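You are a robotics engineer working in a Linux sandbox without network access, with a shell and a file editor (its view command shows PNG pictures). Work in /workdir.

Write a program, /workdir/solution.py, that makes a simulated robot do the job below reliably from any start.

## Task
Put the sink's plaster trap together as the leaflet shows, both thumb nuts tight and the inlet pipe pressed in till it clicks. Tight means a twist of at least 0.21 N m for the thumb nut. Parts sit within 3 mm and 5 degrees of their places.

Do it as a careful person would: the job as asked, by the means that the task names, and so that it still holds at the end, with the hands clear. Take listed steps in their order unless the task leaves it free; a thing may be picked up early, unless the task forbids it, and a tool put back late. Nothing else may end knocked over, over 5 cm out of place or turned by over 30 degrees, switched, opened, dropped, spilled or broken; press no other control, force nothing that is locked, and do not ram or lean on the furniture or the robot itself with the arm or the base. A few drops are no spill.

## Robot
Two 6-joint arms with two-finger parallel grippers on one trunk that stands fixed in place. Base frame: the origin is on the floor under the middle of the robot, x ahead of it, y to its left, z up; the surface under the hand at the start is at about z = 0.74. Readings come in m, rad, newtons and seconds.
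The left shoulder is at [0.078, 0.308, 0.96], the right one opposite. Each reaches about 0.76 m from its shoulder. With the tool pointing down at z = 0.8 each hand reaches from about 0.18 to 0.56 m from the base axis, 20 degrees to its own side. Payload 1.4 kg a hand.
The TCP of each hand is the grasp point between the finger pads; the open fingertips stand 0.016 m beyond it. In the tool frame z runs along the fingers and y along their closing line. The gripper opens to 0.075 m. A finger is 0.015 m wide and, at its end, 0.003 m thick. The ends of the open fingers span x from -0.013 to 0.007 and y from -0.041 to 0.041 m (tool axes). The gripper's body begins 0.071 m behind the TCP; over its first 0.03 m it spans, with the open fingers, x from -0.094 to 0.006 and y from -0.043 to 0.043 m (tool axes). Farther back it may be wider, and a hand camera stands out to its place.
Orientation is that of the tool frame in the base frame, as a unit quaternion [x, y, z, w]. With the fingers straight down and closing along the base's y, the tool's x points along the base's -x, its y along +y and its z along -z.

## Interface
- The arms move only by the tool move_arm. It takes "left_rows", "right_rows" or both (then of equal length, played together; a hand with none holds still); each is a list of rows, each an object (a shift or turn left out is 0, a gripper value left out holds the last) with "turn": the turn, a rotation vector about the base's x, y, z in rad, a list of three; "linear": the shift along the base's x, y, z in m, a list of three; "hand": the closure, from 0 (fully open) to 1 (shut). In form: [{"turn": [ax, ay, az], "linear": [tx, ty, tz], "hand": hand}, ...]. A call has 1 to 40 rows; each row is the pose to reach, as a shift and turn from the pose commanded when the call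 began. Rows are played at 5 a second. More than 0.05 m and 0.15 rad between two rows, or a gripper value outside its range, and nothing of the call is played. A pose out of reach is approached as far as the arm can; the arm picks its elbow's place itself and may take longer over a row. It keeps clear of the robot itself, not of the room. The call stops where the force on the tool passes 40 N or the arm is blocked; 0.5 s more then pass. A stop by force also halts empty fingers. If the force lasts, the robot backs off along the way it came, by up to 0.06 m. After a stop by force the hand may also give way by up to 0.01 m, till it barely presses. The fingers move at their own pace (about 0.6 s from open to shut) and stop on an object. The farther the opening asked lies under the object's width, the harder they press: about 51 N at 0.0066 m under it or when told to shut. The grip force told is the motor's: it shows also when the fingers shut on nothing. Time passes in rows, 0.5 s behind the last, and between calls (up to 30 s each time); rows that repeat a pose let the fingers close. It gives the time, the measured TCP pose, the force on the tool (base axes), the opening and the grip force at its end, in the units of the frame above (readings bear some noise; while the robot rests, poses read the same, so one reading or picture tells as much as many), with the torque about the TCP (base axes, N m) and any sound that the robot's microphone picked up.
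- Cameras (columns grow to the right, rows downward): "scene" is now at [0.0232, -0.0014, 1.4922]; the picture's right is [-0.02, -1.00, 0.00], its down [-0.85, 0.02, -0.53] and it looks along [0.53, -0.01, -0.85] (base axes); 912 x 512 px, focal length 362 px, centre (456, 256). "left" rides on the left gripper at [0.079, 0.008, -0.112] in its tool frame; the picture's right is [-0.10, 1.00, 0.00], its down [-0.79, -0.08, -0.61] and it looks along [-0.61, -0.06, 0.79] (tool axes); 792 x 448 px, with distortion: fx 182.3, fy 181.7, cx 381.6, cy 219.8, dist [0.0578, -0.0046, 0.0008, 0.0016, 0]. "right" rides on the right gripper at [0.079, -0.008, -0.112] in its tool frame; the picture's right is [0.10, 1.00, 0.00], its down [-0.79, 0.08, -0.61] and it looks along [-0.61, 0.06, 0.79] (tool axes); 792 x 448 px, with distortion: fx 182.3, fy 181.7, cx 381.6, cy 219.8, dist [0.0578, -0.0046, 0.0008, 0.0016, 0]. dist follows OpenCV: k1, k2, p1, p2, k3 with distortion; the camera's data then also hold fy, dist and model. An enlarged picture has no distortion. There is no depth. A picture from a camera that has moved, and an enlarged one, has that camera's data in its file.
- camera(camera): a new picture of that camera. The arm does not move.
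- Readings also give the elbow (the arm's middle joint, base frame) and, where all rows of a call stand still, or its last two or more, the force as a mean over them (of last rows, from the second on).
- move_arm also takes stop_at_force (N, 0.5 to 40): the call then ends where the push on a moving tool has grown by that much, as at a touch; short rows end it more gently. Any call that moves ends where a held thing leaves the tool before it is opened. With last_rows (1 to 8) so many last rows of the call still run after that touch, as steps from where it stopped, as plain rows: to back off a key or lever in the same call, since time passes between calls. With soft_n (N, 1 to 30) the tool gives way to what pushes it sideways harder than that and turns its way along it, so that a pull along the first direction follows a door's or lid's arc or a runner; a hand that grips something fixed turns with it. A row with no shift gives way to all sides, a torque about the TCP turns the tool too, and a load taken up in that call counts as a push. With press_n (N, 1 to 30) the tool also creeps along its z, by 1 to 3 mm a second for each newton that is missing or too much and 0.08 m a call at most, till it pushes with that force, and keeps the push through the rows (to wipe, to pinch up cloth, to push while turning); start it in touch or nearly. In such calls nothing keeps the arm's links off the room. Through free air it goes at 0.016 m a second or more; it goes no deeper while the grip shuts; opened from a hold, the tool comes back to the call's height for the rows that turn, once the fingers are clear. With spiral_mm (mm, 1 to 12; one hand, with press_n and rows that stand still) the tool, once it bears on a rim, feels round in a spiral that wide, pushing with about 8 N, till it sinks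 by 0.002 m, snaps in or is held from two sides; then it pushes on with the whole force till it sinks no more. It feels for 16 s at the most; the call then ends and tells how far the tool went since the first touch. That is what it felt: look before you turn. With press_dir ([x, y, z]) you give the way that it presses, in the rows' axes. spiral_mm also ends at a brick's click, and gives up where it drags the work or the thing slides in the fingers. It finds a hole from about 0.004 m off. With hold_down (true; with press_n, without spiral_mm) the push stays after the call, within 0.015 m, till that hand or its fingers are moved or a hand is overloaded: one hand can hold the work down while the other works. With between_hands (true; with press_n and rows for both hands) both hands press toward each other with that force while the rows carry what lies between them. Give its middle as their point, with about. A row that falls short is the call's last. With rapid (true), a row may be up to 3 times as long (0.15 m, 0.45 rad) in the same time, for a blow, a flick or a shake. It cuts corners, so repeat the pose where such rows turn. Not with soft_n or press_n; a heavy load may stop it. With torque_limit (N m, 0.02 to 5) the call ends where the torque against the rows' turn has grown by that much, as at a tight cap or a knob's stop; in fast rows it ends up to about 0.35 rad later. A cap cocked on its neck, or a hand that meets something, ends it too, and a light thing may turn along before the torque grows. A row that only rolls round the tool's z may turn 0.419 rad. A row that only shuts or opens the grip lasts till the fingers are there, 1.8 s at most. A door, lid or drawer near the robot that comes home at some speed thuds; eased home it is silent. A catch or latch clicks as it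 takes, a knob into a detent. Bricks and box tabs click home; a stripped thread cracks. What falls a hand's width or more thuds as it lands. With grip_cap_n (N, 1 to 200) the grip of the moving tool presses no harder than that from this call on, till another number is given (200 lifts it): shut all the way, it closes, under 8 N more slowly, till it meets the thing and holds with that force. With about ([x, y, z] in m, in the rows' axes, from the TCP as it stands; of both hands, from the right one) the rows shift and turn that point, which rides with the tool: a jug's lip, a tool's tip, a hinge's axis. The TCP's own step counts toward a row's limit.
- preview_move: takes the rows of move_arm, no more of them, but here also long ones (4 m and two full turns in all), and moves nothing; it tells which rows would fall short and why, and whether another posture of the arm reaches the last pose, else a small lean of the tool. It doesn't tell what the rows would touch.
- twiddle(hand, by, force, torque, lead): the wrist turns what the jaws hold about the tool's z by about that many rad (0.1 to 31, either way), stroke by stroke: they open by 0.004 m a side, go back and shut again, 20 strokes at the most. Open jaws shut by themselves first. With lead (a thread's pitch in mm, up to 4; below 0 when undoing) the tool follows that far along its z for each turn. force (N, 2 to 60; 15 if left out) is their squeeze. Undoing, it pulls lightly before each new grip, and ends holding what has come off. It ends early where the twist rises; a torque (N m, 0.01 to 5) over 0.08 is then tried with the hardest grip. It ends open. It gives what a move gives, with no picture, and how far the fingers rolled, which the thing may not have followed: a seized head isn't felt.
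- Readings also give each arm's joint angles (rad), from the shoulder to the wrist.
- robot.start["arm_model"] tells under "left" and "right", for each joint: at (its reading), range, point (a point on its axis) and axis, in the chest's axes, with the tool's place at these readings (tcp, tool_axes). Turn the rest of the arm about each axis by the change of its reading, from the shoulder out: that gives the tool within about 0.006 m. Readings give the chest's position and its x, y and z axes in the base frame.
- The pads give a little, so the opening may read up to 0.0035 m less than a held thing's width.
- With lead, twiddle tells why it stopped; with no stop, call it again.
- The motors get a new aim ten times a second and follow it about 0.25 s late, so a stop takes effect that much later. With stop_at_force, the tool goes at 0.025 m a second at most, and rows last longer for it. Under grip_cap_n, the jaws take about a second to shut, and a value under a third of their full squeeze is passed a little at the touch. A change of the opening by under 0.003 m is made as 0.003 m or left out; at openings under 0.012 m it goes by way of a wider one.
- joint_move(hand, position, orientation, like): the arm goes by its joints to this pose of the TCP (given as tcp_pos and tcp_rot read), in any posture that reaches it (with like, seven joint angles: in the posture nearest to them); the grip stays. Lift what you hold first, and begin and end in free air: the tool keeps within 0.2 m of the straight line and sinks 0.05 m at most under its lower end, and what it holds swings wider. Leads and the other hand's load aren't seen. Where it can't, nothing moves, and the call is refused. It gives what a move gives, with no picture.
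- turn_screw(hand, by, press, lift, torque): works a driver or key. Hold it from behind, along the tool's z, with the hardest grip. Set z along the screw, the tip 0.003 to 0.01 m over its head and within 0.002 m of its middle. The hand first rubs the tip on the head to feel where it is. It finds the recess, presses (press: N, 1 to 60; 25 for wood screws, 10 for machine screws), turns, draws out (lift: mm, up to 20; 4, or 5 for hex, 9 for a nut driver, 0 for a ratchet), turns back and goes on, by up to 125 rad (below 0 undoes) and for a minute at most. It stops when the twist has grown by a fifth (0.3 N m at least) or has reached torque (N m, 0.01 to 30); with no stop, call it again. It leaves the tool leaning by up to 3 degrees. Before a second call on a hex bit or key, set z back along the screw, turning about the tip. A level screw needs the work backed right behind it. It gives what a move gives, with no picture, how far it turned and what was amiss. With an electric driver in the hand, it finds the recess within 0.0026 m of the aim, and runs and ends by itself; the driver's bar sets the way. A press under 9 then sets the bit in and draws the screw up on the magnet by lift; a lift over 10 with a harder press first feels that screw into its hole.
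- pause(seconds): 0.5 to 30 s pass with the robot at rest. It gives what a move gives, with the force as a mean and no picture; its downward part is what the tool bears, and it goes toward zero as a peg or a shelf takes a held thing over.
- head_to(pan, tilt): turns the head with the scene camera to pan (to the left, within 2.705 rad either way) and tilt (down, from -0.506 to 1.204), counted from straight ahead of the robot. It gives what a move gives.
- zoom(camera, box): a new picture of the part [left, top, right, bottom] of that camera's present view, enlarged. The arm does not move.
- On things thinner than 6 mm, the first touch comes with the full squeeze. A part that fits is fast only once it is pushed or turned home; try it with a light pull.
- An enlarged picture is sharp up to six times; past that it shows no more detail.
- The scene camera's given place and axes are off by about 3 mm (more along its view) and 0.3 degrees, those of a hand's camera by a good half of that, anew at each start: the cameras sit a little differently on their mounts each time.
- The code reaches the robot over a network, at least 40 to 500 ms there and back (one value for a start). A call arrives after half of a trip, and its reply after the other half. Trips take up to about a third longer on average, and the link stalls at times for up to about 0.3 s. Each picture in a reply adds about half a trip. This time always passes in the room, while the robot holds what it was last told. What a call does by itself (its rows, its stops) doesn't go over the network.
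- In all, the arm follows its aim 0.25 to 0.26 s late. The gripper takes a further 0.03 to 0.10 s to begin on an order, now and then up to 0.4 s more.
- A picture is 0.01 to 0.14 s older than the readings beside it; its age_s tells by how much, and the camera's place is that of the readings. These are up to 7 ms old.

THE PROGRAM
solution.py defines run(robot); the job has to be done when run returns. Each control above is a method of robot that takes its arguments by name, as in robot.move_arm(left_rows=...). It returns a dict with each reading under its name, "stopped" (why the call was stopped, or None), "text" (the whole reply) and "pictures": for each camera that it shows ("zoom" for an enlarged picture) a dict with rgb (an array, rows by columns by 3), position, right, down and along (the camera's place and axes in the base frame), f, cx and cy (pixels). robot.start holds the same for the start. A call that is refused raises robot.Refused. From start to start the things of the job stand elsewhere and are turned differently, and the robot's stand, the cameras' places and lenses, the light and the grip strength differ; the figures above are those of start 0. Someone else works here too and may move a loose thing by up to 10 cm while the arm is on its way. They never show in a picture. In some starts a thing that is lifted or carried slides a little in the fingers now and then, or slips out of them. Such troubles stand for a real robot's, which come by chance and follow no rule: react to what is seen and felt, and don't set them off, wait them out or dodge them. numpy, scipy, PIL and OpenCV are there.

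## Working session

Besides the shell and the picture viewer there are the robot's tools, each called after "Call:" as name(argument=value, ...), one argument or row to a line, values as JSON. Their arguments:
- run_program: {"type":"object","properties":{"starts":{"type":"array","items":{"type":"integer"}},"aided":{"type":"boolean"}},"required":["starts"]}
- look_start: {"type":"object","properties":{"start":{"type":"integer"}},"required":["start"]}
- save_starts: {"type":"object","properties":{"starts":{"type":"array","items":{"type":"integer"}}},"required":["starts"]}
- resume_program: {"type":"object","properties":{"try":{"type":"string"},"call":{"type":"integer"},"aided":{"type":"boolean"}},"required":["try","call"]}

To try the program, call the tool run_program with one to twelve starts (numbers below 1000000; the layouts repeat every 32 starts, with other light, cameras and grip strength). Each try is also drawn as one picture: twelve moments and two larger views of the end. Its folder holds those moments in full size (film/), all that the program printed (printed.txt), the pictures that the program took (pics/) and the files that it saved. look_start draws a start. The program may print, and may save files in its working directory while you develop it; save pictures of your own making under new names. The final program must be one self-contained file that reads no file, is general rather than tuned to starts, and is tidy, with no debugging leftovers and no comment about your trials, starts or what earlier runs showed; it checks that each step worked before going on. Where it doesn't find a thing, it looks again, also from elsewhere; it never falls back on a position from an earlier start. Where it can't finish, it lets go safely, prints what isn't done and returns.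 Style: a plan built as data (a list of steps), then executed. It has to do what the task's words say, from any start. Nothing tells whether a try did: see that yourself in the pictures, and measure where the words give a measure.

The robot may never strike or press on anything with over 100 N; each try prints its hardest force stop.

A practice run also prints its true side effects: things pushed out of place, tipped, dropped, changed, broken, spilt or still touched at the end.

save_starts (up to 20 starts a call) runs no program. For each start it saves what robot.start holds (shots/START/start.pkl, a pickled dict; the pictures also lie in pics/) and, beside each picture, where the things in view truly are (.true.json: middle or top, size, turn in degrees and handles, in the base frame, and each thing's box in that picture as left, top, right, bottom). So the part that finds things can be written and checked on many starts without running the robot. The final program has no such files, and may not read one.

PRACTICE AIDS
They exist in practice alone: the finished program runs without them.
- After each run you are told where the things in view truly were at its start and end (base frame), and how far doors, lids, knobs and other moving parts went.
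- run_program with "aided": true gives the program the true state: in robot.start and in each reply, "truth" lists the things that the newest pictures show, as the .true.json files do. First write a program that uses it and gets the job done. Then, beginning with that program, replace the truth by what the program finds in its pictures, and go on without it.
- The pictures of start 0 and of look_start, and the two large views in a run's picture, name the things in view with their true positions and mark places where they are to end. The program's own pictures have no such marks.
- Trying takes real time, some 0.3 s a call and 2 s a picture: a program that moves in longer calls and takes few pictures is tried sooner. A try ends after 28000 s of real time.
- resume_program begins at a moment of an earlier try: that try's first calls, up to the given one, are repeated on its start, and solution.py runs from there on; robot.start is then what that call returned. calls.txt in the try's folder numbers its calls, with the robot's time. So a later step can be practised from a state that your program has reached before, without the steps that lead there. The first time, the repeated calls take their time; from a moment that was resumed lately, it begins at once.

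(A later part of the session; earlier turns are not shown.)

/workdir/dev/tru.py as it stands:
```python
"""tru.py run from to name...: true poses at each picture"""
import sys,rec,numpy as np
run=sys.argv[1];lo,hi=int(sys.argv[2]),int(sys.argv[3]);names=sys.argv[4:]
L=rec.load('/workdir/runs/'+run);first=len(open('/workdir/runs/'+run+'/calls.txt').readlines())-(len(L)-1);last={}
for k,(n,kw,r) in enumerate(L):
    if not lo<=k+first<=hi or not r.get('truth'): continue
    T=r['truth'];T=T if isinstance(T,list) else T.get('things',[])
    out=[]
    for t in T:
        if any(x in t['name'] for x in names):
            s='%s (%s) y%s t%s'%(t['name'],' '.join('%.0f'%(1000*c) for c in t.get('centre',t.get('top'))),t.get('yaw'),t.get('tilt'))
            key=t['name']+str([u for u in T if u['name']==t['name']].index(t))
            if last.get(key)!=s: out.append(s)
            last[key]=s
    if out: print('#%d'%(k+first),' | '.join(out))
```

```bash
cd /workdir/dev; python3 lg.py 035_start75 44 135 -v | cut -c1-190 | grep -v "known\|CHECK\|STOCK" | head -150; python3 tru.py 035_start75 44 135 weir | cut -c1-200
```

```text
== 035_start75
go #44 r at [193.4 -459.8 1045.1] err [-0.6 -1.7 4.5] F [1.7 -0.2 2.2] w 37.8
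WITHDRAW
 . #45 scene tank: sup 0.52 shown 1.00 d [3.4 -1.5 0.1] r 1.0
 . #46 scene tank: sup 0.56 shown 1.00 d [3.6 -1.6 -0.1] r 1.0
 . #45 scene lid: sup 0.62 shown 1.00 d [-0.1 0.1 0.1] r 0.1
 . #45 scene blue weir: sup 0.84 shown 0.67 d [1. 0. -0.1] r 1.5
 . #45 scene yellow weir: sup 0.69 shown 0.84 d [0.2 0.1 0. ] r 0.2
 . #45 scene green weir: sup 0.49 shown 0.56 d [-0.2 0.1 -0.5] r 0.3
 . #45 scene basket: sup 0.64 shown 1.00 d [-0.1 0. 0.1] r 0.1
 . #45 scene first nut: sup 0.67 shown 1.00 d [0.1 0.1 -0.4] r 0.0
 . #45 scene second nut: sup 0.64 shown 1.00 d [0. 0.1 -0.4] r 0.1
 . #45 scene pipe: sup 0.12 shown 1.00 d [0.1 0.5 0.7] r 0.8
 . #47 scene pipe: sup 0.10 shown 1.00 d [-0.8 0.5 0.9] r 1.5
 . #47 scene pipe: sup 0.20 shown 1.00 d [-13. 3.9 0.4] r 10.2
 . #47 scene pipe: sup 0.70 shown 0.96 d [-29.6 5.1 0.4] r 10.8
AT #47 00:21:22 cpu 22
HOP left yellow weir skew 27 take(650.4 47.8 806.2 y-92.1 t54.4) q[18. 68. 51. 11. 61. -48.] spare 28 -> seat (370.6 -92.4 774.0 y-176.6 t0.0) q[38. 33. 105. 4. 56. -37.] spare 153
 TAKE
 go #48 l at [654.3 47.6 856.5] err [2.1 -0.2 5.1] F [-8.4 2.6 0.9] w 45.0
 . #49 left yellow weir: sup 0.59 shown 0.88 d [5. 1.6 -0.2] r 2.0
 slide #50 l at [653.3 47.2 831.1] err [0.8 -1. 4.8] F [-0.8 0.1 1.7] w 45.0
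 shake #51 l at [652. 47. 823.9] err [-0.4 -1. -2.3] F [-3.5 1.3 0.3] w 45.0
 . #52 left yellow weir: sup 0.56 shown 0.81 d [1.9 -0.2 -1. ] r 0.6
 slide #53 l at [651.9 48. 806.9] err [-0.8 -0.2 0.9] F [-3.2 0.9 1.2] w 45.0
 grip #54 l at [648.7 47.4 806.2] err [-4.2 -1.1 0.3] F [-0.6 1.5 2.7] w 9.0
 LIFT
 slide #55 l at [644.2 54.3 892.5] err [-0.4 2.3 -13.1] F [3.9 0.9 -1.5] w 3.9
 . #56 left yellow weir: sup 0.67 shown 0.57 d [-1.8 -10.6 7.7] r 15.4
 ENTER
 go #57 l at [368.5 -45. 916.8] err [0. -0.8 2.2] F [0.7 0. 1.9] w 3.9 in tank (12.0 0.9 111.1 y0.2 t0.2)
 . #58 left yellow weir: sup 0.61 shown 0.52 d [0.2 1. -3.8] r 3.9
 . #58 left tank: sup 0.57 shown 0.94 d [-2.6 -2.1 1.3] r 0.5
 slide #59 l at [366.1 -41.7 893.7] err [-0.9 -0.1 -4.2] F [3.4 -2.7 -0.2] w 3.9 in tank (14.9 -0.2 86.5 y0.1 t0.8)
 . #60 left yellow weir: sup 0.67 shown 0.51 d [0.7 1.4 1.7] r 1.0
 . #60 left tank: sup 0.58 shown 0.94 d [1.4 0.5 0.6] r 0.4
 . #61 scene yellow weir: sup 0.56 shown 0.75 d [0.4 3.7 3. ] r 1.4
 . #61 scene tank: sup 0.57 shown 0.64 d [-0.3 0.1 0.3] r 0.1
 shake #62 l at [371.9 -51. 886.3] err [3.8 -7.3 11.7] F [-1.6 0.6 1.7] w 3.9 in tank (8.2 9.5 83.5 y-0.4 t2.4)
 slide #63 l at [365.3 -43.9 893.8] err [-2.8 -0.2 -5.9] F [-2.5 2. -2. ] w 3.9 in tank (17.2 -0.5 89.0 y-0.4 t1.1)
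 slide #64 l at [368.1 -43.9 890.9] err [-0. -0.3 -4.6] F [4.2 -2.2 0.4] w 3.9 in tank (13.0 -0.1 86.2 y-0.2 t0.3)
 . #65 left yellow weir: sup 0.59 shown 0.53 d [0.3 -0. -0.1] r 0.5
 . #65 left tank: sup 0.58 shown 0.92 d [-0.2 -0.6 0.5] r 0.2
 . #66 scene yellow weir: sup 0.58 shown 0.75 d [0. 1.4 0.4] r 0.5
 . #66 scene tank: sup 0.58 shown 0.66 d [-0.1 -0.1 0.2] r 0.1
 shake #67 l at [373. -52.3 885.5] err [4.9 -8. 11.2] F [-1.8 1.3 1.6] w 3.9 in tank (7.4 11.2 83.4 y-0.3 t2.8)
 slide #68 l at [365.4 -44.3 891. ] err [-2.7 0.1 -8.3] F [0.6 -0.3 -1.6] w 3.9 in tank (17.1 -0.2 86.6 y-0.2 t1.1)
 slide #69 l at [367.3 -45.2 890.4] err [-0.8 -1.1 -4.7] F [2.8 -1. 0.9] w 3.9 in tank (14.2 0.8 86.1 y-0.1 t0.3)
 . #70 left yellow weir: sup 0.58 shown 0.53 d [1. -0.1 0.2] r 0.4
 . #70 left tank: sup 0.57 shown 0.93 d [-1.2 -1.2 0.7] r 0.2
 . #71 scene yellow weir: sup 0.57 shown 0.73 d [0.7 1.5 0.9] r 0.4
 . #71 scene tank: sup 0.57 shown 0.66 d [-0.2 -0. 0.2] r 0.1
 shake #72 l at [373.4 -54.1 885.7] err [5.6 -8.5 12.1] F [-0.8 1.3 0.5] w 3.9 in tank (6.9 11.9 84.3 y-0.4 t2.9)
 slide #73 l at [364.8 -45.5 891.2] err [-2.7 0.5 -7.5] F [-0.1 -0.5 -2.6] w 3.9 in tank (17.6 -0.1 87.5 y-0.3 t1.0)
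 slide #74 l at [366.8 -46. 890.7] err [-1.2 -0.7 -3.9] F [2.2 -1.3 0.6] w 3.9 in tank (15.0 0.8 87.2 y-0.2 t0.5)
 . #75 left yellow weir: sup 0.64 shown 0.53 d [0.4 -0.1 0.2] r 0.4
 . #75 left tank: sup 0.58 shown 0.95 d [0.9 0.8 0.8] r 0.2
 . #76 scene yellow weir: sup 0.51 shown 0.74 d [0.1 -1.2 -0.1] r 0.3
 . #76 scene tank: sup 0.57 shown 0.65 d [-0.1 -0. 0.2] r 0.1
 shake #77 l at [372.9 -50.9 884.9] err [4.8 -6.2 11.3] F [-1. 1.5 1.3] w 3.9 in tank (7.4 8.8 83.3 y-0.2 t2.5)
 slide #78 l at [364.5 -43.3 892.7] err [-3.6 1.3 -6.1] F [0.8 -0.3 -2.9] w 3.9 in tank (18.0 -2.0 88.9 y-0.3 t1.3)
 TROUBLE enter the yellow weir does not go in
Trying again: the yellow weir does not go in.
WITHDRAW
 slide #79 l at [368. -43.2 993.4] err [-0.1 1.3 -5.7] F [-1.7 2.5 -2.5] w 3.9 in tank (13.8 -2.0 189.5 y-0.1 t0.9)
 go #80 l at [159.8 472.2 1040. ] err [-0.3 -0. 0.6] F [2. -0.5 -0.4] w 3.9
 . #81 scene tank: sup 0.52 shown 1.00 d [-0.1 -0.1 -0.1] r 0.1
 . #81 scene lid: sup 0.62 shown 1.00 d [-0.1 0. 0.1] r 0.1
 . #81 scene blue weir: sup 0.84 shown 0.84 d [0.7 -0. -0.1] r 1.1
 . #81 scene green weir: sup 0.50 shown 0.56 d [-0.2 -0.1 -0.4] r 0.3
 . #81 scene basket: sup 0.65 shown 1.00 d [-0.1 -0. 0.1] r 0.1
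 . #81 scene first nut: sup 0.66 shown 1.00 d [0. -0. -0.3] r 0.0
 . #81 scene second nut: sup 0.64 shown 1.00 d [-0.1 0. -0.2] r 0.1
 . #81 scene pipe: sup 0.60 shown 0.94 d [-0.3 0.1 -0.3] r 0.0
AT #81 00:23:48 cpu 29
HOP left yellow weir skew 45 take(164.8 469.3 1035.7 y51.4 t46.6) q[-23. 1. 100. 94. 134. 40.] spare 142 -> seat (370.9 -92.5 789.0 y-176.6 t0.1) q[40. 34. 94. 21. 62. -39.] spare 122
 ENTER
 go #82 l at [367.6 -44.6 912.4] err [-0.4 0. -0.1] F [1.1 0. 1.4] w 3.9 in tank (13.4 -0.4 108.7 y-0.1 t0.3)
 . #83 left yellow weir: sup 0.65 shown 0.54 d [0.6 -0.2 0.1] r 0.7
 . #83 left tank: sup 0.58 shown 0.95 d [-2. -1.8 0.6] r 0.3
 slide #84 l at [368.2 -44.4 893.9] err [0.5 0.6 -0.5] F [0.2 1.1 2.1] w 3.9 in tank (12.6 -0.6 90.4 y0.1 t0.4)
 . #85 left yellow weir: sup 0.62 shown 0.56 d [0.2 -0.2 -0.1] r 0.5
 . #85 left tank: sup 0.58 shown 0.93 d [-0.9 -0.7 0.2] r 0.1
 . #86 scene yellow weir: sup 0.59 shown 0.74 d [-0.1 1.1 0.1] r 0.3
 . #86 scene tank: sup 0.58 shown 0.67 d [-0.1 -0. 0.2] r 0.1
 shake #87 l at [372.8 -50.7 884.9] err [5.2 -5.3 11.6] F [0.1 0.3 2.3] w 3.9 in tank (7.2 8.3 83.4 y-0.3 t2.5)
 slide #88 l at [365.3 -44.4 891.6] err [-2. 1.3 -6.8] F [-0.6 0.2 -2.5] w 3.9 in tank (17.2 -0.9 88.0 y-0.4 t1.1)
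 slide #89 l at [368.7 -43.8 889.5] err [0.7 1.1 -4.7] F [2.2 -1.2 0.9] w 3.9 in tank (12.5 -1.2 86.1 y-0.0 t0.2)
 . #90 left yellow weir: sup 0.60 shown 0.55 d [0.3 -0.1 -0.1] r 0.5
 . #90 left tank: sup 0.57 shown 0.93 d [0.9 0.1 0.7] r 0.2
 . #91 scene yellow weir: sup 0.57 shown 0.74 d [0.1 0.6 0.3] r 0.3
 . #91 scene tank: sup 0.59 shown 0.66 d [-0.1 -0.1 0.1] r 0.1
 shake #92 l at [372.5 -51.1 885.1] err [4.4 -6. 11.8] F [-0.7 1. 1.9] w 3.9 in tank (7.6 8.7 83.6 y-0.3 t2.5)
 slide #93 l at [365.7 -45.2 891.7] err [-2.4 0.1 -6.7] F [-2. 1.7 -2.6] w 3.9 in tank (16.6 -0.0 88.4 y-0.3 t0.9)
 slide #94 l at [367.9 -45.5 891.9] err [-0.2 -0.5 -2.3] F [2.3 -2. 1.3] w 3.9 in tank (13.8 0.5 88.7 y-0.3 t0.3)
 . #95 left yellow weir: sup 0.65 shown 0.55 d [0. -0.2 0. ] r 0.5
 . #95 left tank: sup 0.58 shown 0.93 d [-0.4 -0. 0.4] r 0.1
 . #96 scene yellow weir: sup 0.56 shown 0.74 d [-0.2 2. 0.2] r 0.3
 . #96 scene tank: sup 0.57 shown 0.66 d [-0.1 -0. 0.2] r 0.1
 shake #97 l at [372.9 -52. 884.8] err [4.8 -6.8 11.5] F [0.1 -0.5 2.3] w 3.9 in tank (7.5 9.8 83.4 y-0.2 t2.6)
 slide #98 l at [365.6 -44.5 890.8] err [-2.5 1. -7.5] F [-0.4 0.1 -1.5] w 3.9 in tank (16.9 -1.1 87.2 y-0.1 t1.3)
 slide #99 l at [367.6 -45.9 888.5] err [-0.6 -0.9 -5.8] F [-1.2 -0.4 -1. ] w 3.9 in tank (14.4 1.0 85.3 y-0.2 t0.5)
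 . #100 left yellow weir: sup 0.64 shown 0.55 d [0.6 -0.1 -0.1] r 0.4
 . #100 left tank: sup 0.57 shown 0.93 d [0. -0. 0.1] r 0.1
 . #101 scene yellow weir: sup 0.50 shown 0.73 d [0.3 0. 0.3] r 0.3
 . #101 scene yellow weir: sup 0.76 shown 0.77 d [-0.1 -6.9 1.9] r 0.5
 . #101 scene tank: sup 0.58 shown 0.63 d [-0.1 -0.1 0.1] r 0.1
 shake #102 l at [374. -46.5 883.7] err [6.1 -8.3 11.5] F [0.4 -1.1 1.3] w 3.9 in tank (6.2 11.5 84.0 y-0.4 t3.0)
 slide #103 l at [365.2 -37.5 890. ] err [-2.8 0.8 -7.3] F [0.9 -0.1 -1.7] w 3.9 in tank (17.1 -1.0 87.6 y-0.3 t1.1)
 TROUBLE enter the yellow weir does not go in
Trying again: the yellow weir does not go in.
WITHDRAW
 slide #104 l at [368.1 -38.3 994.1] err [0.1 0.2 -3.3] F [-5.1 3.7 -3.3] w 3.9 in tank (13.4 0.0 191.6 y-0.3 t0.5)
 SET_DOWN
 TROUBLE set_down the left arm does not reach the place
Trying again: the left arm does not reach the place.
WITHDRAW
 slide #105 l at [363.2 -33.1 1082.1] err [1.3 0.4 4.7] F [-3. 1.8 -1.2] w 3.9 in tank (16.9 -4.5 280.4 y-0.3 t0.7)
 go #106 l at [160.3 472.5 1038.3] err [0.3 -0.7 -0.8] F [1.7 0.4 1.3] w 3.9
 . #107 scene tank: sup 0.52 shown 1.00 d [-0.1 -0.2 -0.1] r 0.1
 . #107 scene lid: sup 0.62 shown 1.00 d [-0.1 0. 0.1] r 0.1
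 . #107 scene blue weir: sup 0.84 shown 0.84 d [0.7 -0. -0. ] r 1.1
 . #107 scene green weir: sup 0.50 shown 0.56 d [-0.1 -0. -0.3] r 0.2
 . #107 scene basket: sup 0.65 shown 1.00 d [-0.1 -0. 0.1] r 0.1
 . #107 scene first nut: sup 0.67 shown 1.00 d [0. -0. -0.3] r 0.0
 . #107 scene second nut: sup 0.65 shown 1.00 d [-0. -0. -0.2] r 0.1
 . #107 scene pipe: sup 0.59 shown 0.94 d [-0.3 0.1 -0.3] r 0.1
AT #107 00:26:01 cpu 31
HOP left yellow weir skew 45 take(169.5 474.4 1031.9 y51.2 t46.7) q[-24. 2. 100. 93. 134. 39.] spare 140 -> seat (371.1 -92.6 789.0 y-176.5 t0.1) q[40. 34. 93. 21. 62. -39.] spare 121
 ENTER
 go #108 l at [367.9 -38.4 911.1] err [-0. -0.4 -0.2] F [0.1 0.2 1.6] w 3.9 in tank (12.7 0.3 108.8 y0.1 t0.3)
 . #109 left yellow weir: sup 0.74 shown 0.49 d [-0.1 -0.2 -0.8] r 0.7
 . #109 left tank: sup 0.59 shown 0.96 d [-2. -1.4 0.3] r 0.2
 slide #110 l at [368.2 -37.6 893. ] err [0.2 0.8 -0.4] F [1.1 -0.9 1.5] w 3.9 in tank (12.7 -0.7 90.6 y0.4 t0.1)
 . #111 left yellow weir: sup 0.71 shown 0.49 d [0.3 0.2 -0.1] r 0.2
 . #111 left tank: sup 0.61 shown 0.93 d [-0.2 -0.5 -0.2] r 0.1
 . #112 scene yellow weir: sup 0.74 shown 0.78 d [-0.4 -0.3 0.4] r 0.3
 . #112 scene tank: sup 0.57 shown 0.69 d [-0.1 -0.1 0. ] r 0.1
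 shake #113 l at [368. -37.4 874. ] err [0. 0.7 1.4] F [-1.3 0.7 -0.1] w 3.9 in tank (12.8 -0.6 71.3 y0.2 t0.3)
 LOWER
 slide #114 l at [368.7 -37.1 849.2] err [0.6 1. -0.4] F [-0.1 -0.5 1.5] w 3.9 in tank (12.2 -1.0 46.4 y0.2 t0.3)
 RELEASE
 grip #115 l at [368.6 -37.1 848.9] err [0.5 1. -0.7] F [-1.2 -0.1 1.1] w 13.9
 slide #116 l at [368.8 -37.1 881.1] err [0.8 1.2 -3.5] F [3. -2.5 -1.5] w 13.9
go #117 l at [160.4 473.4 1039.1] err [-0.2 0.6 -0.2] F [2.3 1.1 0.9] w 13.9
WITHDRAW
 . #118 scene tank: sup 0.52 shown 0.97 d [-0.1 -0.1 -0.1] r 0.1
 . #118 scene lid: sup 0.62 shown 1.00 d [-0.1 0. 0.1] r 0.1
 . #118 scene blue weir: sup 0.84 shown 0.84 d [0.7 -0. -0.1] r 1.1
 . #118 scene green weir: sup 0.50 shown 0.56 d [-0.2 -0.1 -0.4] r 0.3
#44 tall blue weir (700 0 784) y180.0 t0 | middle yellow weir (660 0 779) y180.0 t0 | low green weir (740 0 774) y180.0 t0
#54 middle yellow weir (656 -1 779) y-180.0 t9
#55 tall blue weir (700 0 784) y-180.0 t0 | middle yellow weir (668 0 873) y-160.0 t21
#57 middle yellow weir (379 -97 879) y-176.0 t7
#59 middle yellow weir (372 -98 861) y-176.0 t3
#61 middle yellow weir (373 -98 861) y-176.0 t3
#62 middle yellow weir (381 -108 857) y-176.0 t1
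#63 middle yellow weir (372 -100 861) y-176.0 t2
#64 middle yellow weir (376 -100 859) y-176.0 t2
#67 middle yellow weir (382 -111 856) y-176.0 t2
#68 middle yellow weir (373 -100 859) y-176.0 t2
#69 middle yellow weir (377 -101 858) y-175.0 t2
#72 middle yellow weir (381 -113 856) y-176.0 t2
#73 middle yellow weir (371 -102 858) y-176.0 t2
#74 middle yellow weir (373 -103 858) y-176.0 t2
#77 middle yellow weir (382 -109 856) y-176.0 t2
#78 middle yellow weir (372 -99 860) y-176.0 t2
#79 middle yellow weir (376 -100 961) y-175.0 t2
#80 middle yellow weir (185 489 987) y-38.0 t27
#81 middle yellow weir (185 489 987) y-37.0 t27
#82 middle yellow weir (378 -100 880) y-175.0 t2
#84 middle yellow weir (377 -101 862) y-175.0 t1
#87 middle yellow weir (381 -110 856) y-176.0 t2
#88 middle yellow weir (372 -101 859) y-176.0 t2
#89 middle yellow weir (375 -102 858) y-176.0 t1
#92 middle yellow weir (381 -110 856) y-176.0 t2
#93 middle yellow weir (373 -102 860) y-176.0 t1
#94 middle yellow weir (375 -103 861) y-176.0 t1
#97 middle yellow weir (382 -111 856) y-176.0 t2
#98 middle yellow weir (373 -101 858) y-176.0 t2
#99 middle yellow weir (375 -103 857) y-176.0 t1
#102 middle yellow weir (382 -106 856) y-176.0 t2
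#103 middle yellow weir (372 -95 858) y-176.0 t2
#104 middle yellow weir (376 -96 962) y-176.0 t1
#105 middle yellow weir (371 -92 1050) y-176.0 t0
#106 middle yellow weir (185 487 985) y-38.0 t27
#108 middle yellow weir (377 -95 880) y-175.0 t1
#110 middle yellow weir (376 -95 862) y-176.0 t1
#113 middle yellow weir (375 -95 843) y-176.0 t0
#114 middle yellow weir (375 -95 818) y-176.0 t1
#115 middle yellow weir (375 -94 777) y-176.0 t0
```

```bash
cd /workdir/dev; python3 lg.py 035_start75 118 260 -v | cut -c1-170 | grep -v "known\|CHECK\|STOCK\|scene \(tank\|lid\|basket\|first\|second\|pipe\)" | head -110; python3 tru.py 035_start75 118 260 weir | cut -c1-120 | head -50
```

```text
== 035_start75
 . #118 scene blue weir: sup 0.84 shown 0.84 d [0.7 -0. -0.1] r 1.1
 . #118 scene green weir: sup 0.50 shown 0.56 d [-0.2 -0.1 -0.4] r 0.3
INSPECT
 . #119 scene yellow weir: sup 0.84 shown 0.41 d [-0.2 1. -0.8] r 0.3
 . #119 scene yellow weir: sup 0.84 shown 0.41 d [-0.2 1. -0.8] r 0.3
 . #119 scene yellow weir: sup 0.78 shown 0.58 d [-0.8 1.3 -1.9] r 0.7
 . #119 scene yellow weir: sup 0.78 shown 0.58 d [-1.6 1.6 -3.1] r 0.9
 . #119 scene yellow weir: sup 0.76 shown 0.59 d [-2.6 0.2 -4. ] r 0.8
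 . #119 scene yellow weir: sup 0.33 shown 0.65 d [-0.8 0.6 -1.8] r 0.4
 . #119 scene yellow weir: sup 0.29 shown 0.67 d [-1.8 -2.1 -2.2] r 0.7
 . #119 scene yellow weir: sup 0.29 shown 0.69 d [-2.9 -1.2 -3.3] r 0.2
 . #119 scene yellow weir: sup 0.11 shown 0.69 d [-1.7 0.5 1.6] r 3.2
 . #119 scene yellow weir: sup 0.15 shown 0.71 d [0.7 1.2 1.5] r 2.6
 . #119 scene yellow weir: sup 0.15 shown 0.71 d [0.3 1.4 -0.8] r 2.3
 . #119 scene yellow weir: sup 0.20 shown 0.75 d [1.6 0.7 1.8] r 3.7
 . #119 scene yellow weir: sup 0.16 shown 0.77 d [0.2 1.4 1.7] r 0.4
 . #119 scene yellow weir: sup 0.16 shown 0.78 d [-0.6 1.6 1.4] r 0.7
 . #119 scene yellow weir: sup 0.18 shown 0.78 d [-1.1 1.8 -0.2] r 1.1
 . #119 scene yellow weir: sup 0.17 shown 0.80 d [-0.4 1.5 1.5] r 1.2
 . #119 scene yellow weir: sup 0.17 shown 0.82 d [1.1 1.4 0. ] r 0.8
 . #119 scene yellow weir: sup 0.17 shown 0.83 d [0.8 1.4 -0.8] r 1.6
 . #119 scene yellow weir: sup 0.18 shown 0.83 d [0.7 1.5 -3.8] r 2.0
 . #119 scene yellow weir: sup 0.15 shown 0.88 d [0.3 1.5 1.6] r 0.9
 . #119 scene yellow weir: sup 0.30 shown 0.91 d [1.7 1.4 3.9] r 1.3
 . #119 scene yellow weir: sup 0.31 shown 0.91 d [1. 1.6 2.3] r 1.0
 . #119 scene yellow weir: sup 0.31 shown 0.91 d [0.8 1.7 0.5] r 1.1
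 . #119 scene yellow weir: sup 0.30 shown 0.91 d [-0. 1.7 -1.2] r 0.3
 . #119 scene yellow weir: sup 0.30 shown 0.96 d [1.1 1.7 2.3] r 1.1
 . #119 scene yellow weir: sup 0.31 shown 0.97 d [0.4 1.8 0.7] r 1.1
 . #119 scene yellow weir: sup 0.30 shown 0.97 d [0.1 1.9 -0.3] r 0.5
 . #119 scene yellow weir: sup 0.29 shown 0.97 d [-0.6 2.1 -2.1] r 0.4
 . #119 scene yellow weir: sup 0.30 shown 0.99 d [-0.3 2. -3.5] r 2.2
 . #119 scene yellow weir: sup 0.14 shown 1.00 d [1.2 2.2 3.7] r 1.0
 . #119 scene yellow weir: sup 0.84 shown 0.41 d [-0.2 1. -0.8] r 0.3
off yellow weir -0.0 True
Done: slide the yellow weir into its slots.
AT #119 00:26:48 cpu 34
HOP left blue weir skew 30 take(689.8 48.2 813.9 y-91.5 t69.7) q[14. 81. 34. 1. 49. -32.] spare 8 -> seat (412.0 -90.1 774.1 y-176.5 t0.1) q[30. 38. 107. -18. 40. -32.] s
 TAKE
 go #120 l at [695.8 49.8 871. ] err [5.3 1.6 12. ] F [5.8 -0.6 0.2] w 44.9
 . #121 left blue weir: sup 0.42 shown 0.84 d [0.2 -2.9 8. ] r 2.5
 . #121 left blue weir: sup 0.42 shown 0.84 d [-0.3 -1.2 8.1] r 2.5
 slide #122 l at [685.3 49.2 823.6] err [-3. 1.8 -12.4] F [-8.7 1.9 0.2] w 44.9
 shake #123 l at [688.8 49.7 832.8] err [0.6 1.8 -1.9] F [-7.7 1.2 0.5] w 44.9
 . #124 left blue weir: sup 0.12 shown 0.82 d [2.3 0.2 3.4] r 0.4
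 . #124 left blue weir: sup 0.54 shown 0.83 d [9.7 1.8 2.7] r 2.7
 TROUBLE slide the left arm does not reach the place
Trying again: the left arm does not reach the place.
WITHDRAW
 grip #125 l at [688.1 49.4 831.4] err [0.9 2.2 -1.4] F [-0.6 0.1 -0.4] w 56.9
 slide #126 l at [682.7 50.1 874. ] err [-0.8 2.1 -10.5] F [2.4 -0.6 -1.4] w 56.9
 go #127 l at [161.1 473.3 1042.4] err [0.4 0.9 0.5] F [1.9 0.6 1.7] w 56.9
 . #128 scene blue weir: sup 0.58 shown 0.84 d [-4.1 -1.1 -0.2] r 1.4
 . #129 scene blue weir: sup 0.59 shown 0.84 d [-6.1 -1.2 1.3] r 2.0
 . #128 scene green weir: sup 0.47 shown 0.53 d [-0.1 0.2 -0.3] r 0.3
AT #129 00:27:23 cpu 39
HOP left blue weir skew 36 take(693.2 47.5 814.9 y-87.1 t64.2) q[16. 80. 32. 7. 59. -35.] spare 7 -> seat (411.9 -90.1 774.0 y-176.5 t0.1) q[32. 37. 101. -4. 45. -36.] sp
 TAKE
 go #130 l at [692.9 48.8 868. ] err [1.8 1.1 8.3] F [-8.8 3.6 1.6] w 44.9
 . #131 left blue weir: sup 0.61 shown 0.83 d [0.2 4.8 -2.9] r 2.0
 slide #132 l at [691.2 50.3 837.3] err [-0.1 1.8 3.2] F [-0.2 0.3 0.7] w 44.9
 . #133 left blue weir: sup 0.64 shown 0.77 d [1.6 2.9 -0.7] r 0.2
 slide #134 l at [692. 49.1 817.3] err [0.4 0.3 3.2] F [5.1 -0.6 0.8] w 44.9
 shake #135 l at [691. 48.5 812.6] err [-0.3 0.2 -1.7] F [-9.1 1.9 1.4] w 44.9
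 grip #136 l at [688.6 46.9 812.9] err [-2.9 -2. -1.2] F [-4.2 2.1 1.5] w 9.5
 LIFT
 slide #137 l at [683.6 48.7 901.2] err [-3.2 -3.4 -12.2] F [9.1 -2.8 -2.5] w 3.9
 . #138 left blue weir: sup 0.87 shown 0.72 d [2.5 -9.4 3.8] r 7.8
 ENTER
 go #139 l at [407. -29.3 904.7] err [-2.1 8.2 -15.1] F [-0.5 0.2 -3.5] w 3.9 in tank (-27.8 -11.5 91.7 y0.9 t1.8)
 . #140 left blue weir: sup 0.18 shown 0.69 d [-0.8 1.3 2.1] r 2.8
 . #140 left blue weir: sup 0.66 shown 0.78 d [-1.3 -3.5 -5.3] r 13.6
 . #140 left tank: sup 0.11 shown 0.93 d [2.2 -3.6 3.5] r 0.8
 . #140 left tank: sup 0.16 shown 0.97 d [8.1 -3.9 0.2] r 2.4
 . #140 left tank: sup 0.18 shown 0.97 d [13.1 -3.3 0.2] r 3.0
 . #140 left tank: sup 0.15 shown 0.99 d [11.7 -4.2 -0.2] r 1.7
 TROUBLE enter the tank is not where it was
Trying again: the tank is not where it was.
WITHDRAW
 slide #141 l at [407.3 -37.4 1011.9] err [-1.7 0.4 -7.7] F [-1.9 1. -2.1] w 3.9 in tank (-24.9 -9.3 197.0 y1.2 t12.6)
 SET_DOWN
 TROUBLE set_down the left arm does not reach the place
Trying again: the left arm does not reach the place.
WITHDRAW
 slide #142 l at [389.8 -26. 1117.7] err [-3.5 1. -1.8] F [0.7 -0.3 1.6] w 3.9 in tank (-7.9 -21.6 303.0 y1.0 t12.5)
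 go #143 l at [159.3 472.3 1040.6] err [-1.3 -1.1 1.6] F [2.7 -0.1 -0.9] w 3.9
 . #144 scene green weir: sup 0.65 shown 0.83 d [0.9 0.2 -0.4] r 2.5
AT #147 00:28:47 cpu 51
HOP right tank take(306.4 -36.9 827.0 y96.2 t0.0) q[51. 32. 99. 48. 89. -45.] spare 62 -> spot (380.0 -120.0 740.0 y171.2 t0.0) q[40. 42. 80. 56. 89. -41.] spare 86
 TAKE
 go #148 r at [303.8 -38. 870.6] err [-2.7 -1.2 -1.5] F [-3.6 -5.5 -0.1] w 50.8
 . #149 right tank: sup 0.55 shown 0.81 d [-0.2 -0.7 1.5] r 0.4
 slide #150 r at [304.9 -36.6 847. ] err [-1.5 0.3 -0.4] F [-0.3 0.6 0.5] w 50.8
 . #151 right tank: sup 0.54 shown 0.71 d [-0.1 -0.4 -0.1] r 0.3
 slide #152 r at [305.9 -38.1 825.3] err [-0.6 -1.2 -2. ] F [-1. -1.4 2.4] w 50.8
 grip #153 r at [305.7 -37.9 824.3] err [-0.8 -1. -3.1] F [0.1 0.2 1.7] w 27.8
 DRAG
 slide #154 r at [305.9 -37.7 825.7] err [-0.6 -0.8 -4.8] F [2. 2.4 -4.8] w 27.8
 slide #155 r at [386.7 -55.4 824.4] err [-3.2 0.6 -4.1] F [-4.8 -3.2 -0.3] w 27.8
 slide #156 r at [387.9 -55. 824.3] err [-2. 0.9 -0.9] F [0.7 3.8 2.6] w 27.8
 RELEASE
 grip #157 r at [387.7 -55.7 823.4] err [-2.2 0.2 -1.8] F [-0.1 2.5 1.1] w 37.6
 slide #158 r at [388.5 -56.9 865.9] err [-1.4 -1. -4.4] F [-0.7 -0.4 -2.4] w 37.6
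go #159 r at [191.5 -458.7 1038.6] err [-1.9 0.7 -0.5] F [2.3 -0.4 1.4] w 37.6
WITHDRAW
 . #160 scene green weir: sup 0.65 shown 0.83 d [0.8 0. -0.4] r 2.4
AT #161 00:29:50 cpu 55
HOP left blue weir skew 45 take(171.9 475.8 1032.3 y52.2 t45.9) q[-25. 4. 98. 94. 133. 39.] spare 135 -> seat (405.7 -122.5 774.0 y171.1 t0.1) q[32. 46. 86. 8. 35. -46.] 
 ENTER
#118 tall blue weir (700 0 784) y-180.0 t0 | middle yellow weir (375 -94 777) y-176.0 t0 | low green weir (740 0 774) y1
#136 tall blue weir (698 -3 784) y-179.0 t4
#137 tall blue weir (720 -4 875) y-150.0 t17 | low green weir (740 0 774) y-180.0 t0
#138 tall blue weir (720 -4 876) y-150.0 t17
#139 tall blue weir (415 -81 856) y-174.0 t11 | middle yellow weir (305 -106 777) y-174.0 t0
#140 tall blue weir (416 -82 858) y-174.0 t11
#141 tall blue weir (417 -94 970) y-175.0 t9
#142 tall blue weir (400 -86 1087) y-175.0 t8
#143 tall blue weir (172 472 974) y-38.0 t47
#148 tall blue weir (171 472 973) y-37.0 t47
#153 middle yellow weir (306 -106 777) y-174.0 t0
#155 middle yellow weir (370 -118 777) y172.0 t0
#156 middle yellow weir (370 -118 777) y171.0 t0
#162 tall blue weir (414 -127 883) y172.0 t3
#163 tall blue weir (415 -127 883) y172.0 t3
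#164 tall blue weir (410 -135 867) y171.0 t6
#167 tall blue weir (415 -140 859) y168.0 t6
#168 tall blue weir (408 -136 865) y168.0 t5
#169 tall blue weir (409 -136 863) y168.0 t5
#172 tall blue weir (411 -143 859) y168.0 t6
#173 tall blue weir (405 -139 866) y168.0 t5
#174 tall blue weir (407 -140 866) y168.0 t5
#177 tall blue weir (414 -147 860) y169.0 t5
#178 tall blue weir (408 -142 864) y169.0 t5
#179 tall blue weir (409 -142 864) y169.0 t4
#180 tall blue weir (408 -142 864) y169.0 t4
#182 tall blue weir (412 -150 860) y169.0 t5
#183 tall blue weir (403 -143 866) y169.0 t4
#184 tall blue weir (407 -145 962) y170.0 t4
#185 tall blue weir (320 -122 870) y-175.0 t3
#187 tall blue weir (336 -145 851) y-175.0 t34 | middle yellow weir (366 -128 777) y176.0 t0
#188 tall blue weir (324 -132 896) y-176.0 t30
#189 tall blue weir (191 493 984) y-38.0 t20
#192 tall blue weir (409 -160 915) y174.0 t30
#194 tall blue weir (405 -157 882) y175.0 t30
#197 tall blue weir (409 -156 865) y175.0 t32
#198 tall blue weir (410 -160 849) y174.0 t39 | middle yellow weir (369 -135 777) y173.0 t0
#199 tall blue weir (411 -151 837) y173.0 t53
#200 tall blue weir (411 -151 837) y174.0 t54
#201 tall blue weir (410 -151 837) y174.0 t54
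#205 tall blue weir (411 -151 837) y174.0 t54
#210 tall blue weir (412 -151 837) y175.0 t54
#211 tall blue weir (411 -151 836) y175.0 t53
#212 tall blue weir (412 -151 837) y175.0 t53
#213 tall blue weir (411 -151 837) y175.0 t54
#214 tall blue weir (409 -150 837) y175.0 t54Exception ignored on flushing sys.stdout:
BrokenPipeError: [Errno 32] Broken pipe
```

```bash
cd /workdir/dev; cat tck.py; cat sub.py; python3 lg.py 035_start43 44 200 -v | cut -c1-150 | grep -v "known\|CHECK\|STOCK\|scene \|WITHDRAW" | head -90; python3 tru.py 035_start43 44 200 weir | cut -c1-120 | head -40
```

```text
"""tck.py run:ck ...: plans the rest of a job offline from a checkpoint."""
import os;os.environ['OMP_NUM_THREADS']='1'
import sys,time,pickle
from trap import *
import hooks,tplan
def plan(name):
    run,n=name.split(':')
    class R: pass
    f,old=hooks.restore(run,int(n),R());w=f.world;P=f.planner;steps=[s for s in assembly(w) if s.name in [x.name for x in old] and s.part.parent is not w.tank];out=[];worst=0
    while steps and len(out)<30:
        t=time.time();P.easiest_first(steps);s=steps[0]
        if not s.part.known(): out.append('MISSING '+s.part.name);steps.pop(0);continue
        try: h=P.next_hop(steps)
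        except Trouble: out.append('NONE '+s.part.name+hooks.short(s.part.pose()));steps.pop(0);continue
        worst=max(worst,time.time()-t);out.append(tplan.brief(h,P))
        if h.step: h.part.put(w.tank.pose()@s.seat,spread(1,1),w.tank);steps.pop(0)
        else: h.part.put(h.goal,loose(1,1))
    return '== %s (%d hops, %.0fs) '%(name,len(out),worst)+' '.join(out)
if __name__=='__main__':
    from multiprocessing import Pool
    for l in Pool(2).imap(plan,sys.argv[1:]): print(l,flush=True)
def sub(path,a,b):
    path='/workdir/src/'+path if '/' not in path else path
    s=open(path).read();assert s.count(a)==1,(path,a,s.count(a));open(path,'w').write(s.replace(a,b))
== 035_start43
AT #44 00:19:43 cpu 26
HOP left yellow weir skew 24 take(655.2 50.0 805.0 y-92.8 t62.7) q[15. 70. 53. 3. 49. -42.] spare 31 -> seat (394.4 -115.3 789.0 y170.4 t0.0) q[33. 42
 TAKE
 go #45 l at [656.9 50.6 852.7] err [0. 0.6 2.5] F [-3.2 0.6 -0.1] w 45.0
 . #46 left yellow weir: sup 0.58 shown 0.88 d [4. 1. 2.4] r 1.7
 slide #47 l at [657.1 50.1 828.8] err [-0. -0.1 3.4] F [-9.1 2. 1.2] w 45.0
 . #48 left yellow weir: sup 0.58 shown 0.85 d [0.9 -1.4 3.2] r 0.1
 slide #49 l at [659.2 49.1 811.6] err [2. -0.9 5.8] F [4.2 -0.4 -0.5] w 45.0
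 shake #50 l at [657.5 50.5 804.5] err [0.4 0.5 -0.9] F [-1.8 0. 0.3] w 45.0
 grip #51 l at [656.7 49.5 805. ] err [-0.5 -0.5 -0.7] F [-2.7 3.1 0. ] w 8.3
 LIFT
 slide #52 l at [658. 48.4 898.8] err [0.5 -1.7 -8.1] F [2.2 -1.4 -0.5] w 3.7
 . #53 left yellow weir: sup 0.83 shown 0.79 d [0.9 -4.5 -3.7] r 4.0
 ENTER
 go #54 l at [403.6 -67. 916.5] err [0.4 -0.8 2.6] F [2.1 -0.2 1. ] w 3.7 in tank (11.8 0.6 112.0 y-0.0 t0.5)
 . #55 left yellow weir: sup 0.78 shown 0.78 d [0.6 -0.3 0.1] r 0.2
 . #55 left tank: sup 0.61 shown 0.85 d [-0.5 -0.4 -0. ] r 0.5
 slide #56 l at [403.2 -66.7 895.8] err [0.1 -1.1 1.2] F [1.8 0.1 1.2] w 3.7 in tank (12.3 0.8 91.9 y-0.1 t0.6)
 . #57 left yellow weir: sup 0.78 shown 0.78 d [-0. -0.5 0.1] r 0.2
 . #57 left tank: sup 0.64 shown 0.87 d [-0.6 -0.5 -0.2] r 0.2
 shake #59 l at [404.2 -65.2 873.4] err [1.3 0.6 0.3] F [0. -0.4 0.8] w 3.7 in tank (11.6 -0.9 69.9 y0.2 t0.3)
 LOWER
 slide #60 l at [403.7 -65.3 850.9] err [0.7 0.4 0.7] F [-0.3 0. 1. ] w 3.7 in tank (12.1 -0.7 47.4 y0.3 t0.3)
 RELEASE
 grip #61 l at [404. -65.7 850.6] err [1. 0.1 0.3] F [-1. -0.3 0.7] w 13.7
 slide #62 l at [403.1 -64.2 879.2] err [0.2 1.7 -6. ] F [1.2 0.3 -1.6] w 13.7
go #63 l at [166.5 472.3 1038.9] err [0.8 1.5 0.9] F [1.8 1.3 1.6] w 13.7
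INSPECT
off yellow weir 0.0 True
Done: slide the yellow weir into its slots.
AT #66 00:21:17 cpu 34
HOP left blue weir skew 30 take(694.0 49.7 814.3 y-90.9 t67.1) q[14. 81. 32. 5. 51. -35.] spare 7 -> seat (434.8 -122.3 774.0 y170.4 t0.1) q[30. 51. 7
 TAKE
 go #67 l at [695.9 50.9 853.9] err [1.4 1.2 -5.5] F [8.8 -2. -1.9] w 44.7
 . #68 left blue weir: sup 0.22 shown 0.81 d [2.2 0.3 -3. ] r 6.0
 . #68 left blue weir: sup 0.32 shown 0.81 d [-17.5 -10. -1.4] r 4.3
 . #68 left blue weir: sup 0.37 shown 0.79 d [-20.5 -71.5 1.7] r 10.7
 . #68 left blue weir: sup 0.34 shown 0.81 d [-19.3 -3.9 -13.6] r 8.1
 slide #69 l at [681.3 40.2 851.6] err [4.3 -0.3 17.7] F [-12.3 3.1 1.1] w 44.7
 shake #70 l at [677.8 42.9 830.6] err [-0.1 0.9 -3.8] F [-3.3 1.6 0.5] w 44.7
 . #71 left blue weir: sup 0.24 shown 0.62 d [-6.2 -5.5 -6.2] r 1.2
 . #71 left blue weir: sup 0.73 shown 0.78 d [23.9 9.3 -2.8] r 2.1
 TROUBLE slide the left arm does not reach the place
Trying again: the left arm does not reach the place.
 grip #72 l at [677.1 40. 833.6] err [-0.5 0.5 -3.7] F [-1. 0.1 -0.3] w 56.7
 slide #73 l at [676.1 41.1 875.3] err [-1.6 1.1 -11.2] F [1.5 -0.1 -2.1] w 56.7
 go #74 l at [167.7 473.6 1038.5] err [1.2 1.7 0.1] F [1.2 1. 1.5] w 56.7
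AT #77 00:21:59 cpu 39
HOP left blue weir skew 30 take(701.8 49.5 814.9 y-79.9 t64.0) q[14. 88. 13. 21. 50. -33.] spare -13 -> seat (434.6 -122.2 774.0 y170.4 t0.1) q[30. 51
 TAKE
 TROUBLE go the left arm was held up on its way
Trying again: the left arm was held up on its way.
 grip #79 l at [698.2 50.1 859.8] err [1.6 0. 2.2] F [6.1 -1. 0. ] w 56.7
 slide #80 l at [682.7 53.7 913.3] err [-0.5 0.1 5.7] F [-2.8 1.5 -2. ] w 56.7
 go #81 l at [166.5 471.4 1040.8] err [0.1 -0.2 3.2] F [2.6 2.4 0.7] w 56.7
AT #83 00:22:30 cpu 44
HOP left blue weir skew 30 take(701.8 49.5 814.9 y-79.9 t64.0) q[14. 88. 13. 21. 50. -33.] spare -13 -> seat (434.6 -122.2 773.9 y170.4 t0.1) q[30. 51
 TAKE
 go #84 l at [697.7 47.3 863.6] err [2.1 -2.4 3.9] F [6.4 -1.7 -1.4] w 44.7
 . #85 left blue weir: sup 0.16 shown 0.84 d [1.8 -3.2 0.3] r 0.3
 . #85 left blue weir: sup 0.29 shown 0.81 d [-4.3 -2.6 0.6] r 7.0
 . #85 left blue weir: sup 0.21 shown 0.83 d [-13.6 -6. 4.1] r 8.0
 . #85 left blue weir: sup 0.31 shown 0.83 d [-16.3 2.2 4.1] r 8.2
 TROUBLE take the blue weir is not where it was
Trying again: the blue weir is not where it was.
 grip #86 l at [696.4 47.2 856.6] err [0.8 -2.5 -3.1] F [5.4 -1.4 -2.8] w 56.7
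 slide #87 l at [677. 52.5 888.5] err [-6.3 -0.4 -21.2] F [5.6 -1. -2.8] w 56.7
 go #88 l at [166.8 470.8 1038.6] err [0.4 -0.8 1. ] F [2.7 0.7 2.3] w 56.7
AT #90 00:23:02 cpu 49
HOP left blue weir skew 39 take(700.8 48.6 815.7 y-82.8 t59.1) q[17. 87. 13. 22. 65. -37.] spare -1 -> seat (434.6 -122.2 773.9 y170.4 t0.1) q[33. 52.
 TAKE
 go #91 l at [693.1 49.5 861.9] err [-1.4 0.7 1.5] F [-5.3 1.8 0.2] w 44.7
 . #92 left blue weir: sup 0.61 shown 0.82 d [-0.7 0.5 -1.8] r 1.3
 slide #93 l at [693.5 49.1 837.8] err [-1.1 0.1 2.9] F [1.7 0.1 1.4] w 44.7
 . #94 left blue weir: sup 0.68 shown 0.75 d [-0. -0.8 -0.5] r 0.2
 slide #95 l at [692.2 48.1 814.9] err [-2.4 -0.8 -0. ] F [-0.2 0.2 1.1] w 44.7
 grip #96 l at [692.4 47.8 815.2] err [-2.2 -1.1 0.4] F [-2.8 3.7 1.4] w 11.1
 LIFT
 slide #97 l at [685.2 46.2 825.7] err [-7.1 -3.5 -88.5] F [20.8 -8.9 -16.5] w 9.5
 TROUBLE lift the blue weir is not in the fingers
Trying again: the blue weir is not in the fingers.
 grip #98 l at [691.5 44.1 916.4] err [-0.8 -5.7 2.4] F [-1.9 0.9 -1.7] w 21.3
 slide #99 l at [678.6 49.6 950.7] err [-1.5 -4.3 -13.2] F [1.3 -0.9 -1.5] w 21.3
 go #100 l at [166. 470.4 1037.6] err [0.1 -0. 0.5] F [3. 1.4 1.2] w 21.3
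AT #103 00:23:55 cpu 55
HUNT
 go #104 l at [293. 190.1 962.1] err [-1. -0.7 -2.1] F [-0.4 1. -0.1] w 40.4
 go #106 l at [355.9 209. 913.6] err [-1.1 0.6 0.2] F [3.5 -1.5 0.6] w 40.4
 . #108 left blue weir: sup 0.30 shown 0.55 d [3.1 0.3 3.5] r 4.7
#44 tall blue weir (700 0 784) y180.0 t0 | middle yellow weir (660 0 779) y180.0 t0 | low green weir (740 0 774) y180.0 
#51 middle yellow weir (659 -1 779) y-179.0 t3
#52 tall blue weir (702 0 784) y-180.0 t4 | middle yellow weir (674 -3 872) y-159.0 t14
#54 middle yellow weir (396 -118 885) y170.0 t2
#55 middle yellow weir (396 -118 884) y170.0 t2
#56 middle yellow weir (395 -118 865) y170.0 t1
#57 middle yellow weir (395 -118 864) y170.0 t1
#59 middle yellow weir (395 -119 842) y170.0 t1
#60 middle yellow weir (394 -119 820) y170.0 t1
#61 middle yellow weir (394 -118 777) y170.0 t0
#96 tall blue weir (698 -2 784) y-179.0 t4
#97 tall blue weir (692 -4 788) y180.0 t15
#98 tall blue weir (703 0 784) y-180.0 t6
#99 tall blue weir (703 0 784) y180.0 t6
#119 tall blue weir (697 -2 784) y-180.0 t6
#120 tall blue weir (692 -4 789) y180.0 t14
#121 tall blue weir (702 -3 784) y-180.0 t4
#133 middle yellow weir (395 -117 777) y170.0 t0
#134 middle yellow weir (394 -72 777) y-161.0 t0
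#135 middle yellow weir (394 -72 777) y-160.0 t0
#146 tall blue weir (692 7 789) y179.0 t16
#147 tall blue weir (714 8 901) y158.0 t24
#149 tall blue weir (433 -58 879) y-160.0 t2
#151 tall blue weir (432 -59 865) y-160.0 t2
#154 tall blue weir (433 -59 849) y-159.0 t0
#155 tall blue weir (433 -59 825) y-159.0 t0
#156 tall blue weir (433 -59 782) y-160.0 t0
#166 tall blue weir (432 -59 782) y-160.0 t0 | middle yellow weir (393 -73 777) y-160.0 t0
#167 tall blue weir (432 -58 782) y-160.0 t0 | middle yellow weir (393 -72 777) y-160.0 t0
#168 tall blue weir (385 -127 782) y172.0 t0 | middle yellow weir (345 -121 777) y172.0 t0
#169 middle yellow weir (344 -121 777) y172.0 t0
#182 low green weir (738 3 774) y180.0 t6
#183 low green weir (762 7 880) y151.0 t26
#185 low green weir (306 -111 879) y167.0 t6
#187 low green weir (303 -118 859) y169.0 t9
#190 low green weir (304 -115 836) y171.0 t1
#191 low green weir (304 -115 812) y171.0 t1
#192 low green weir (303 -115 772) y172.0 t0
```

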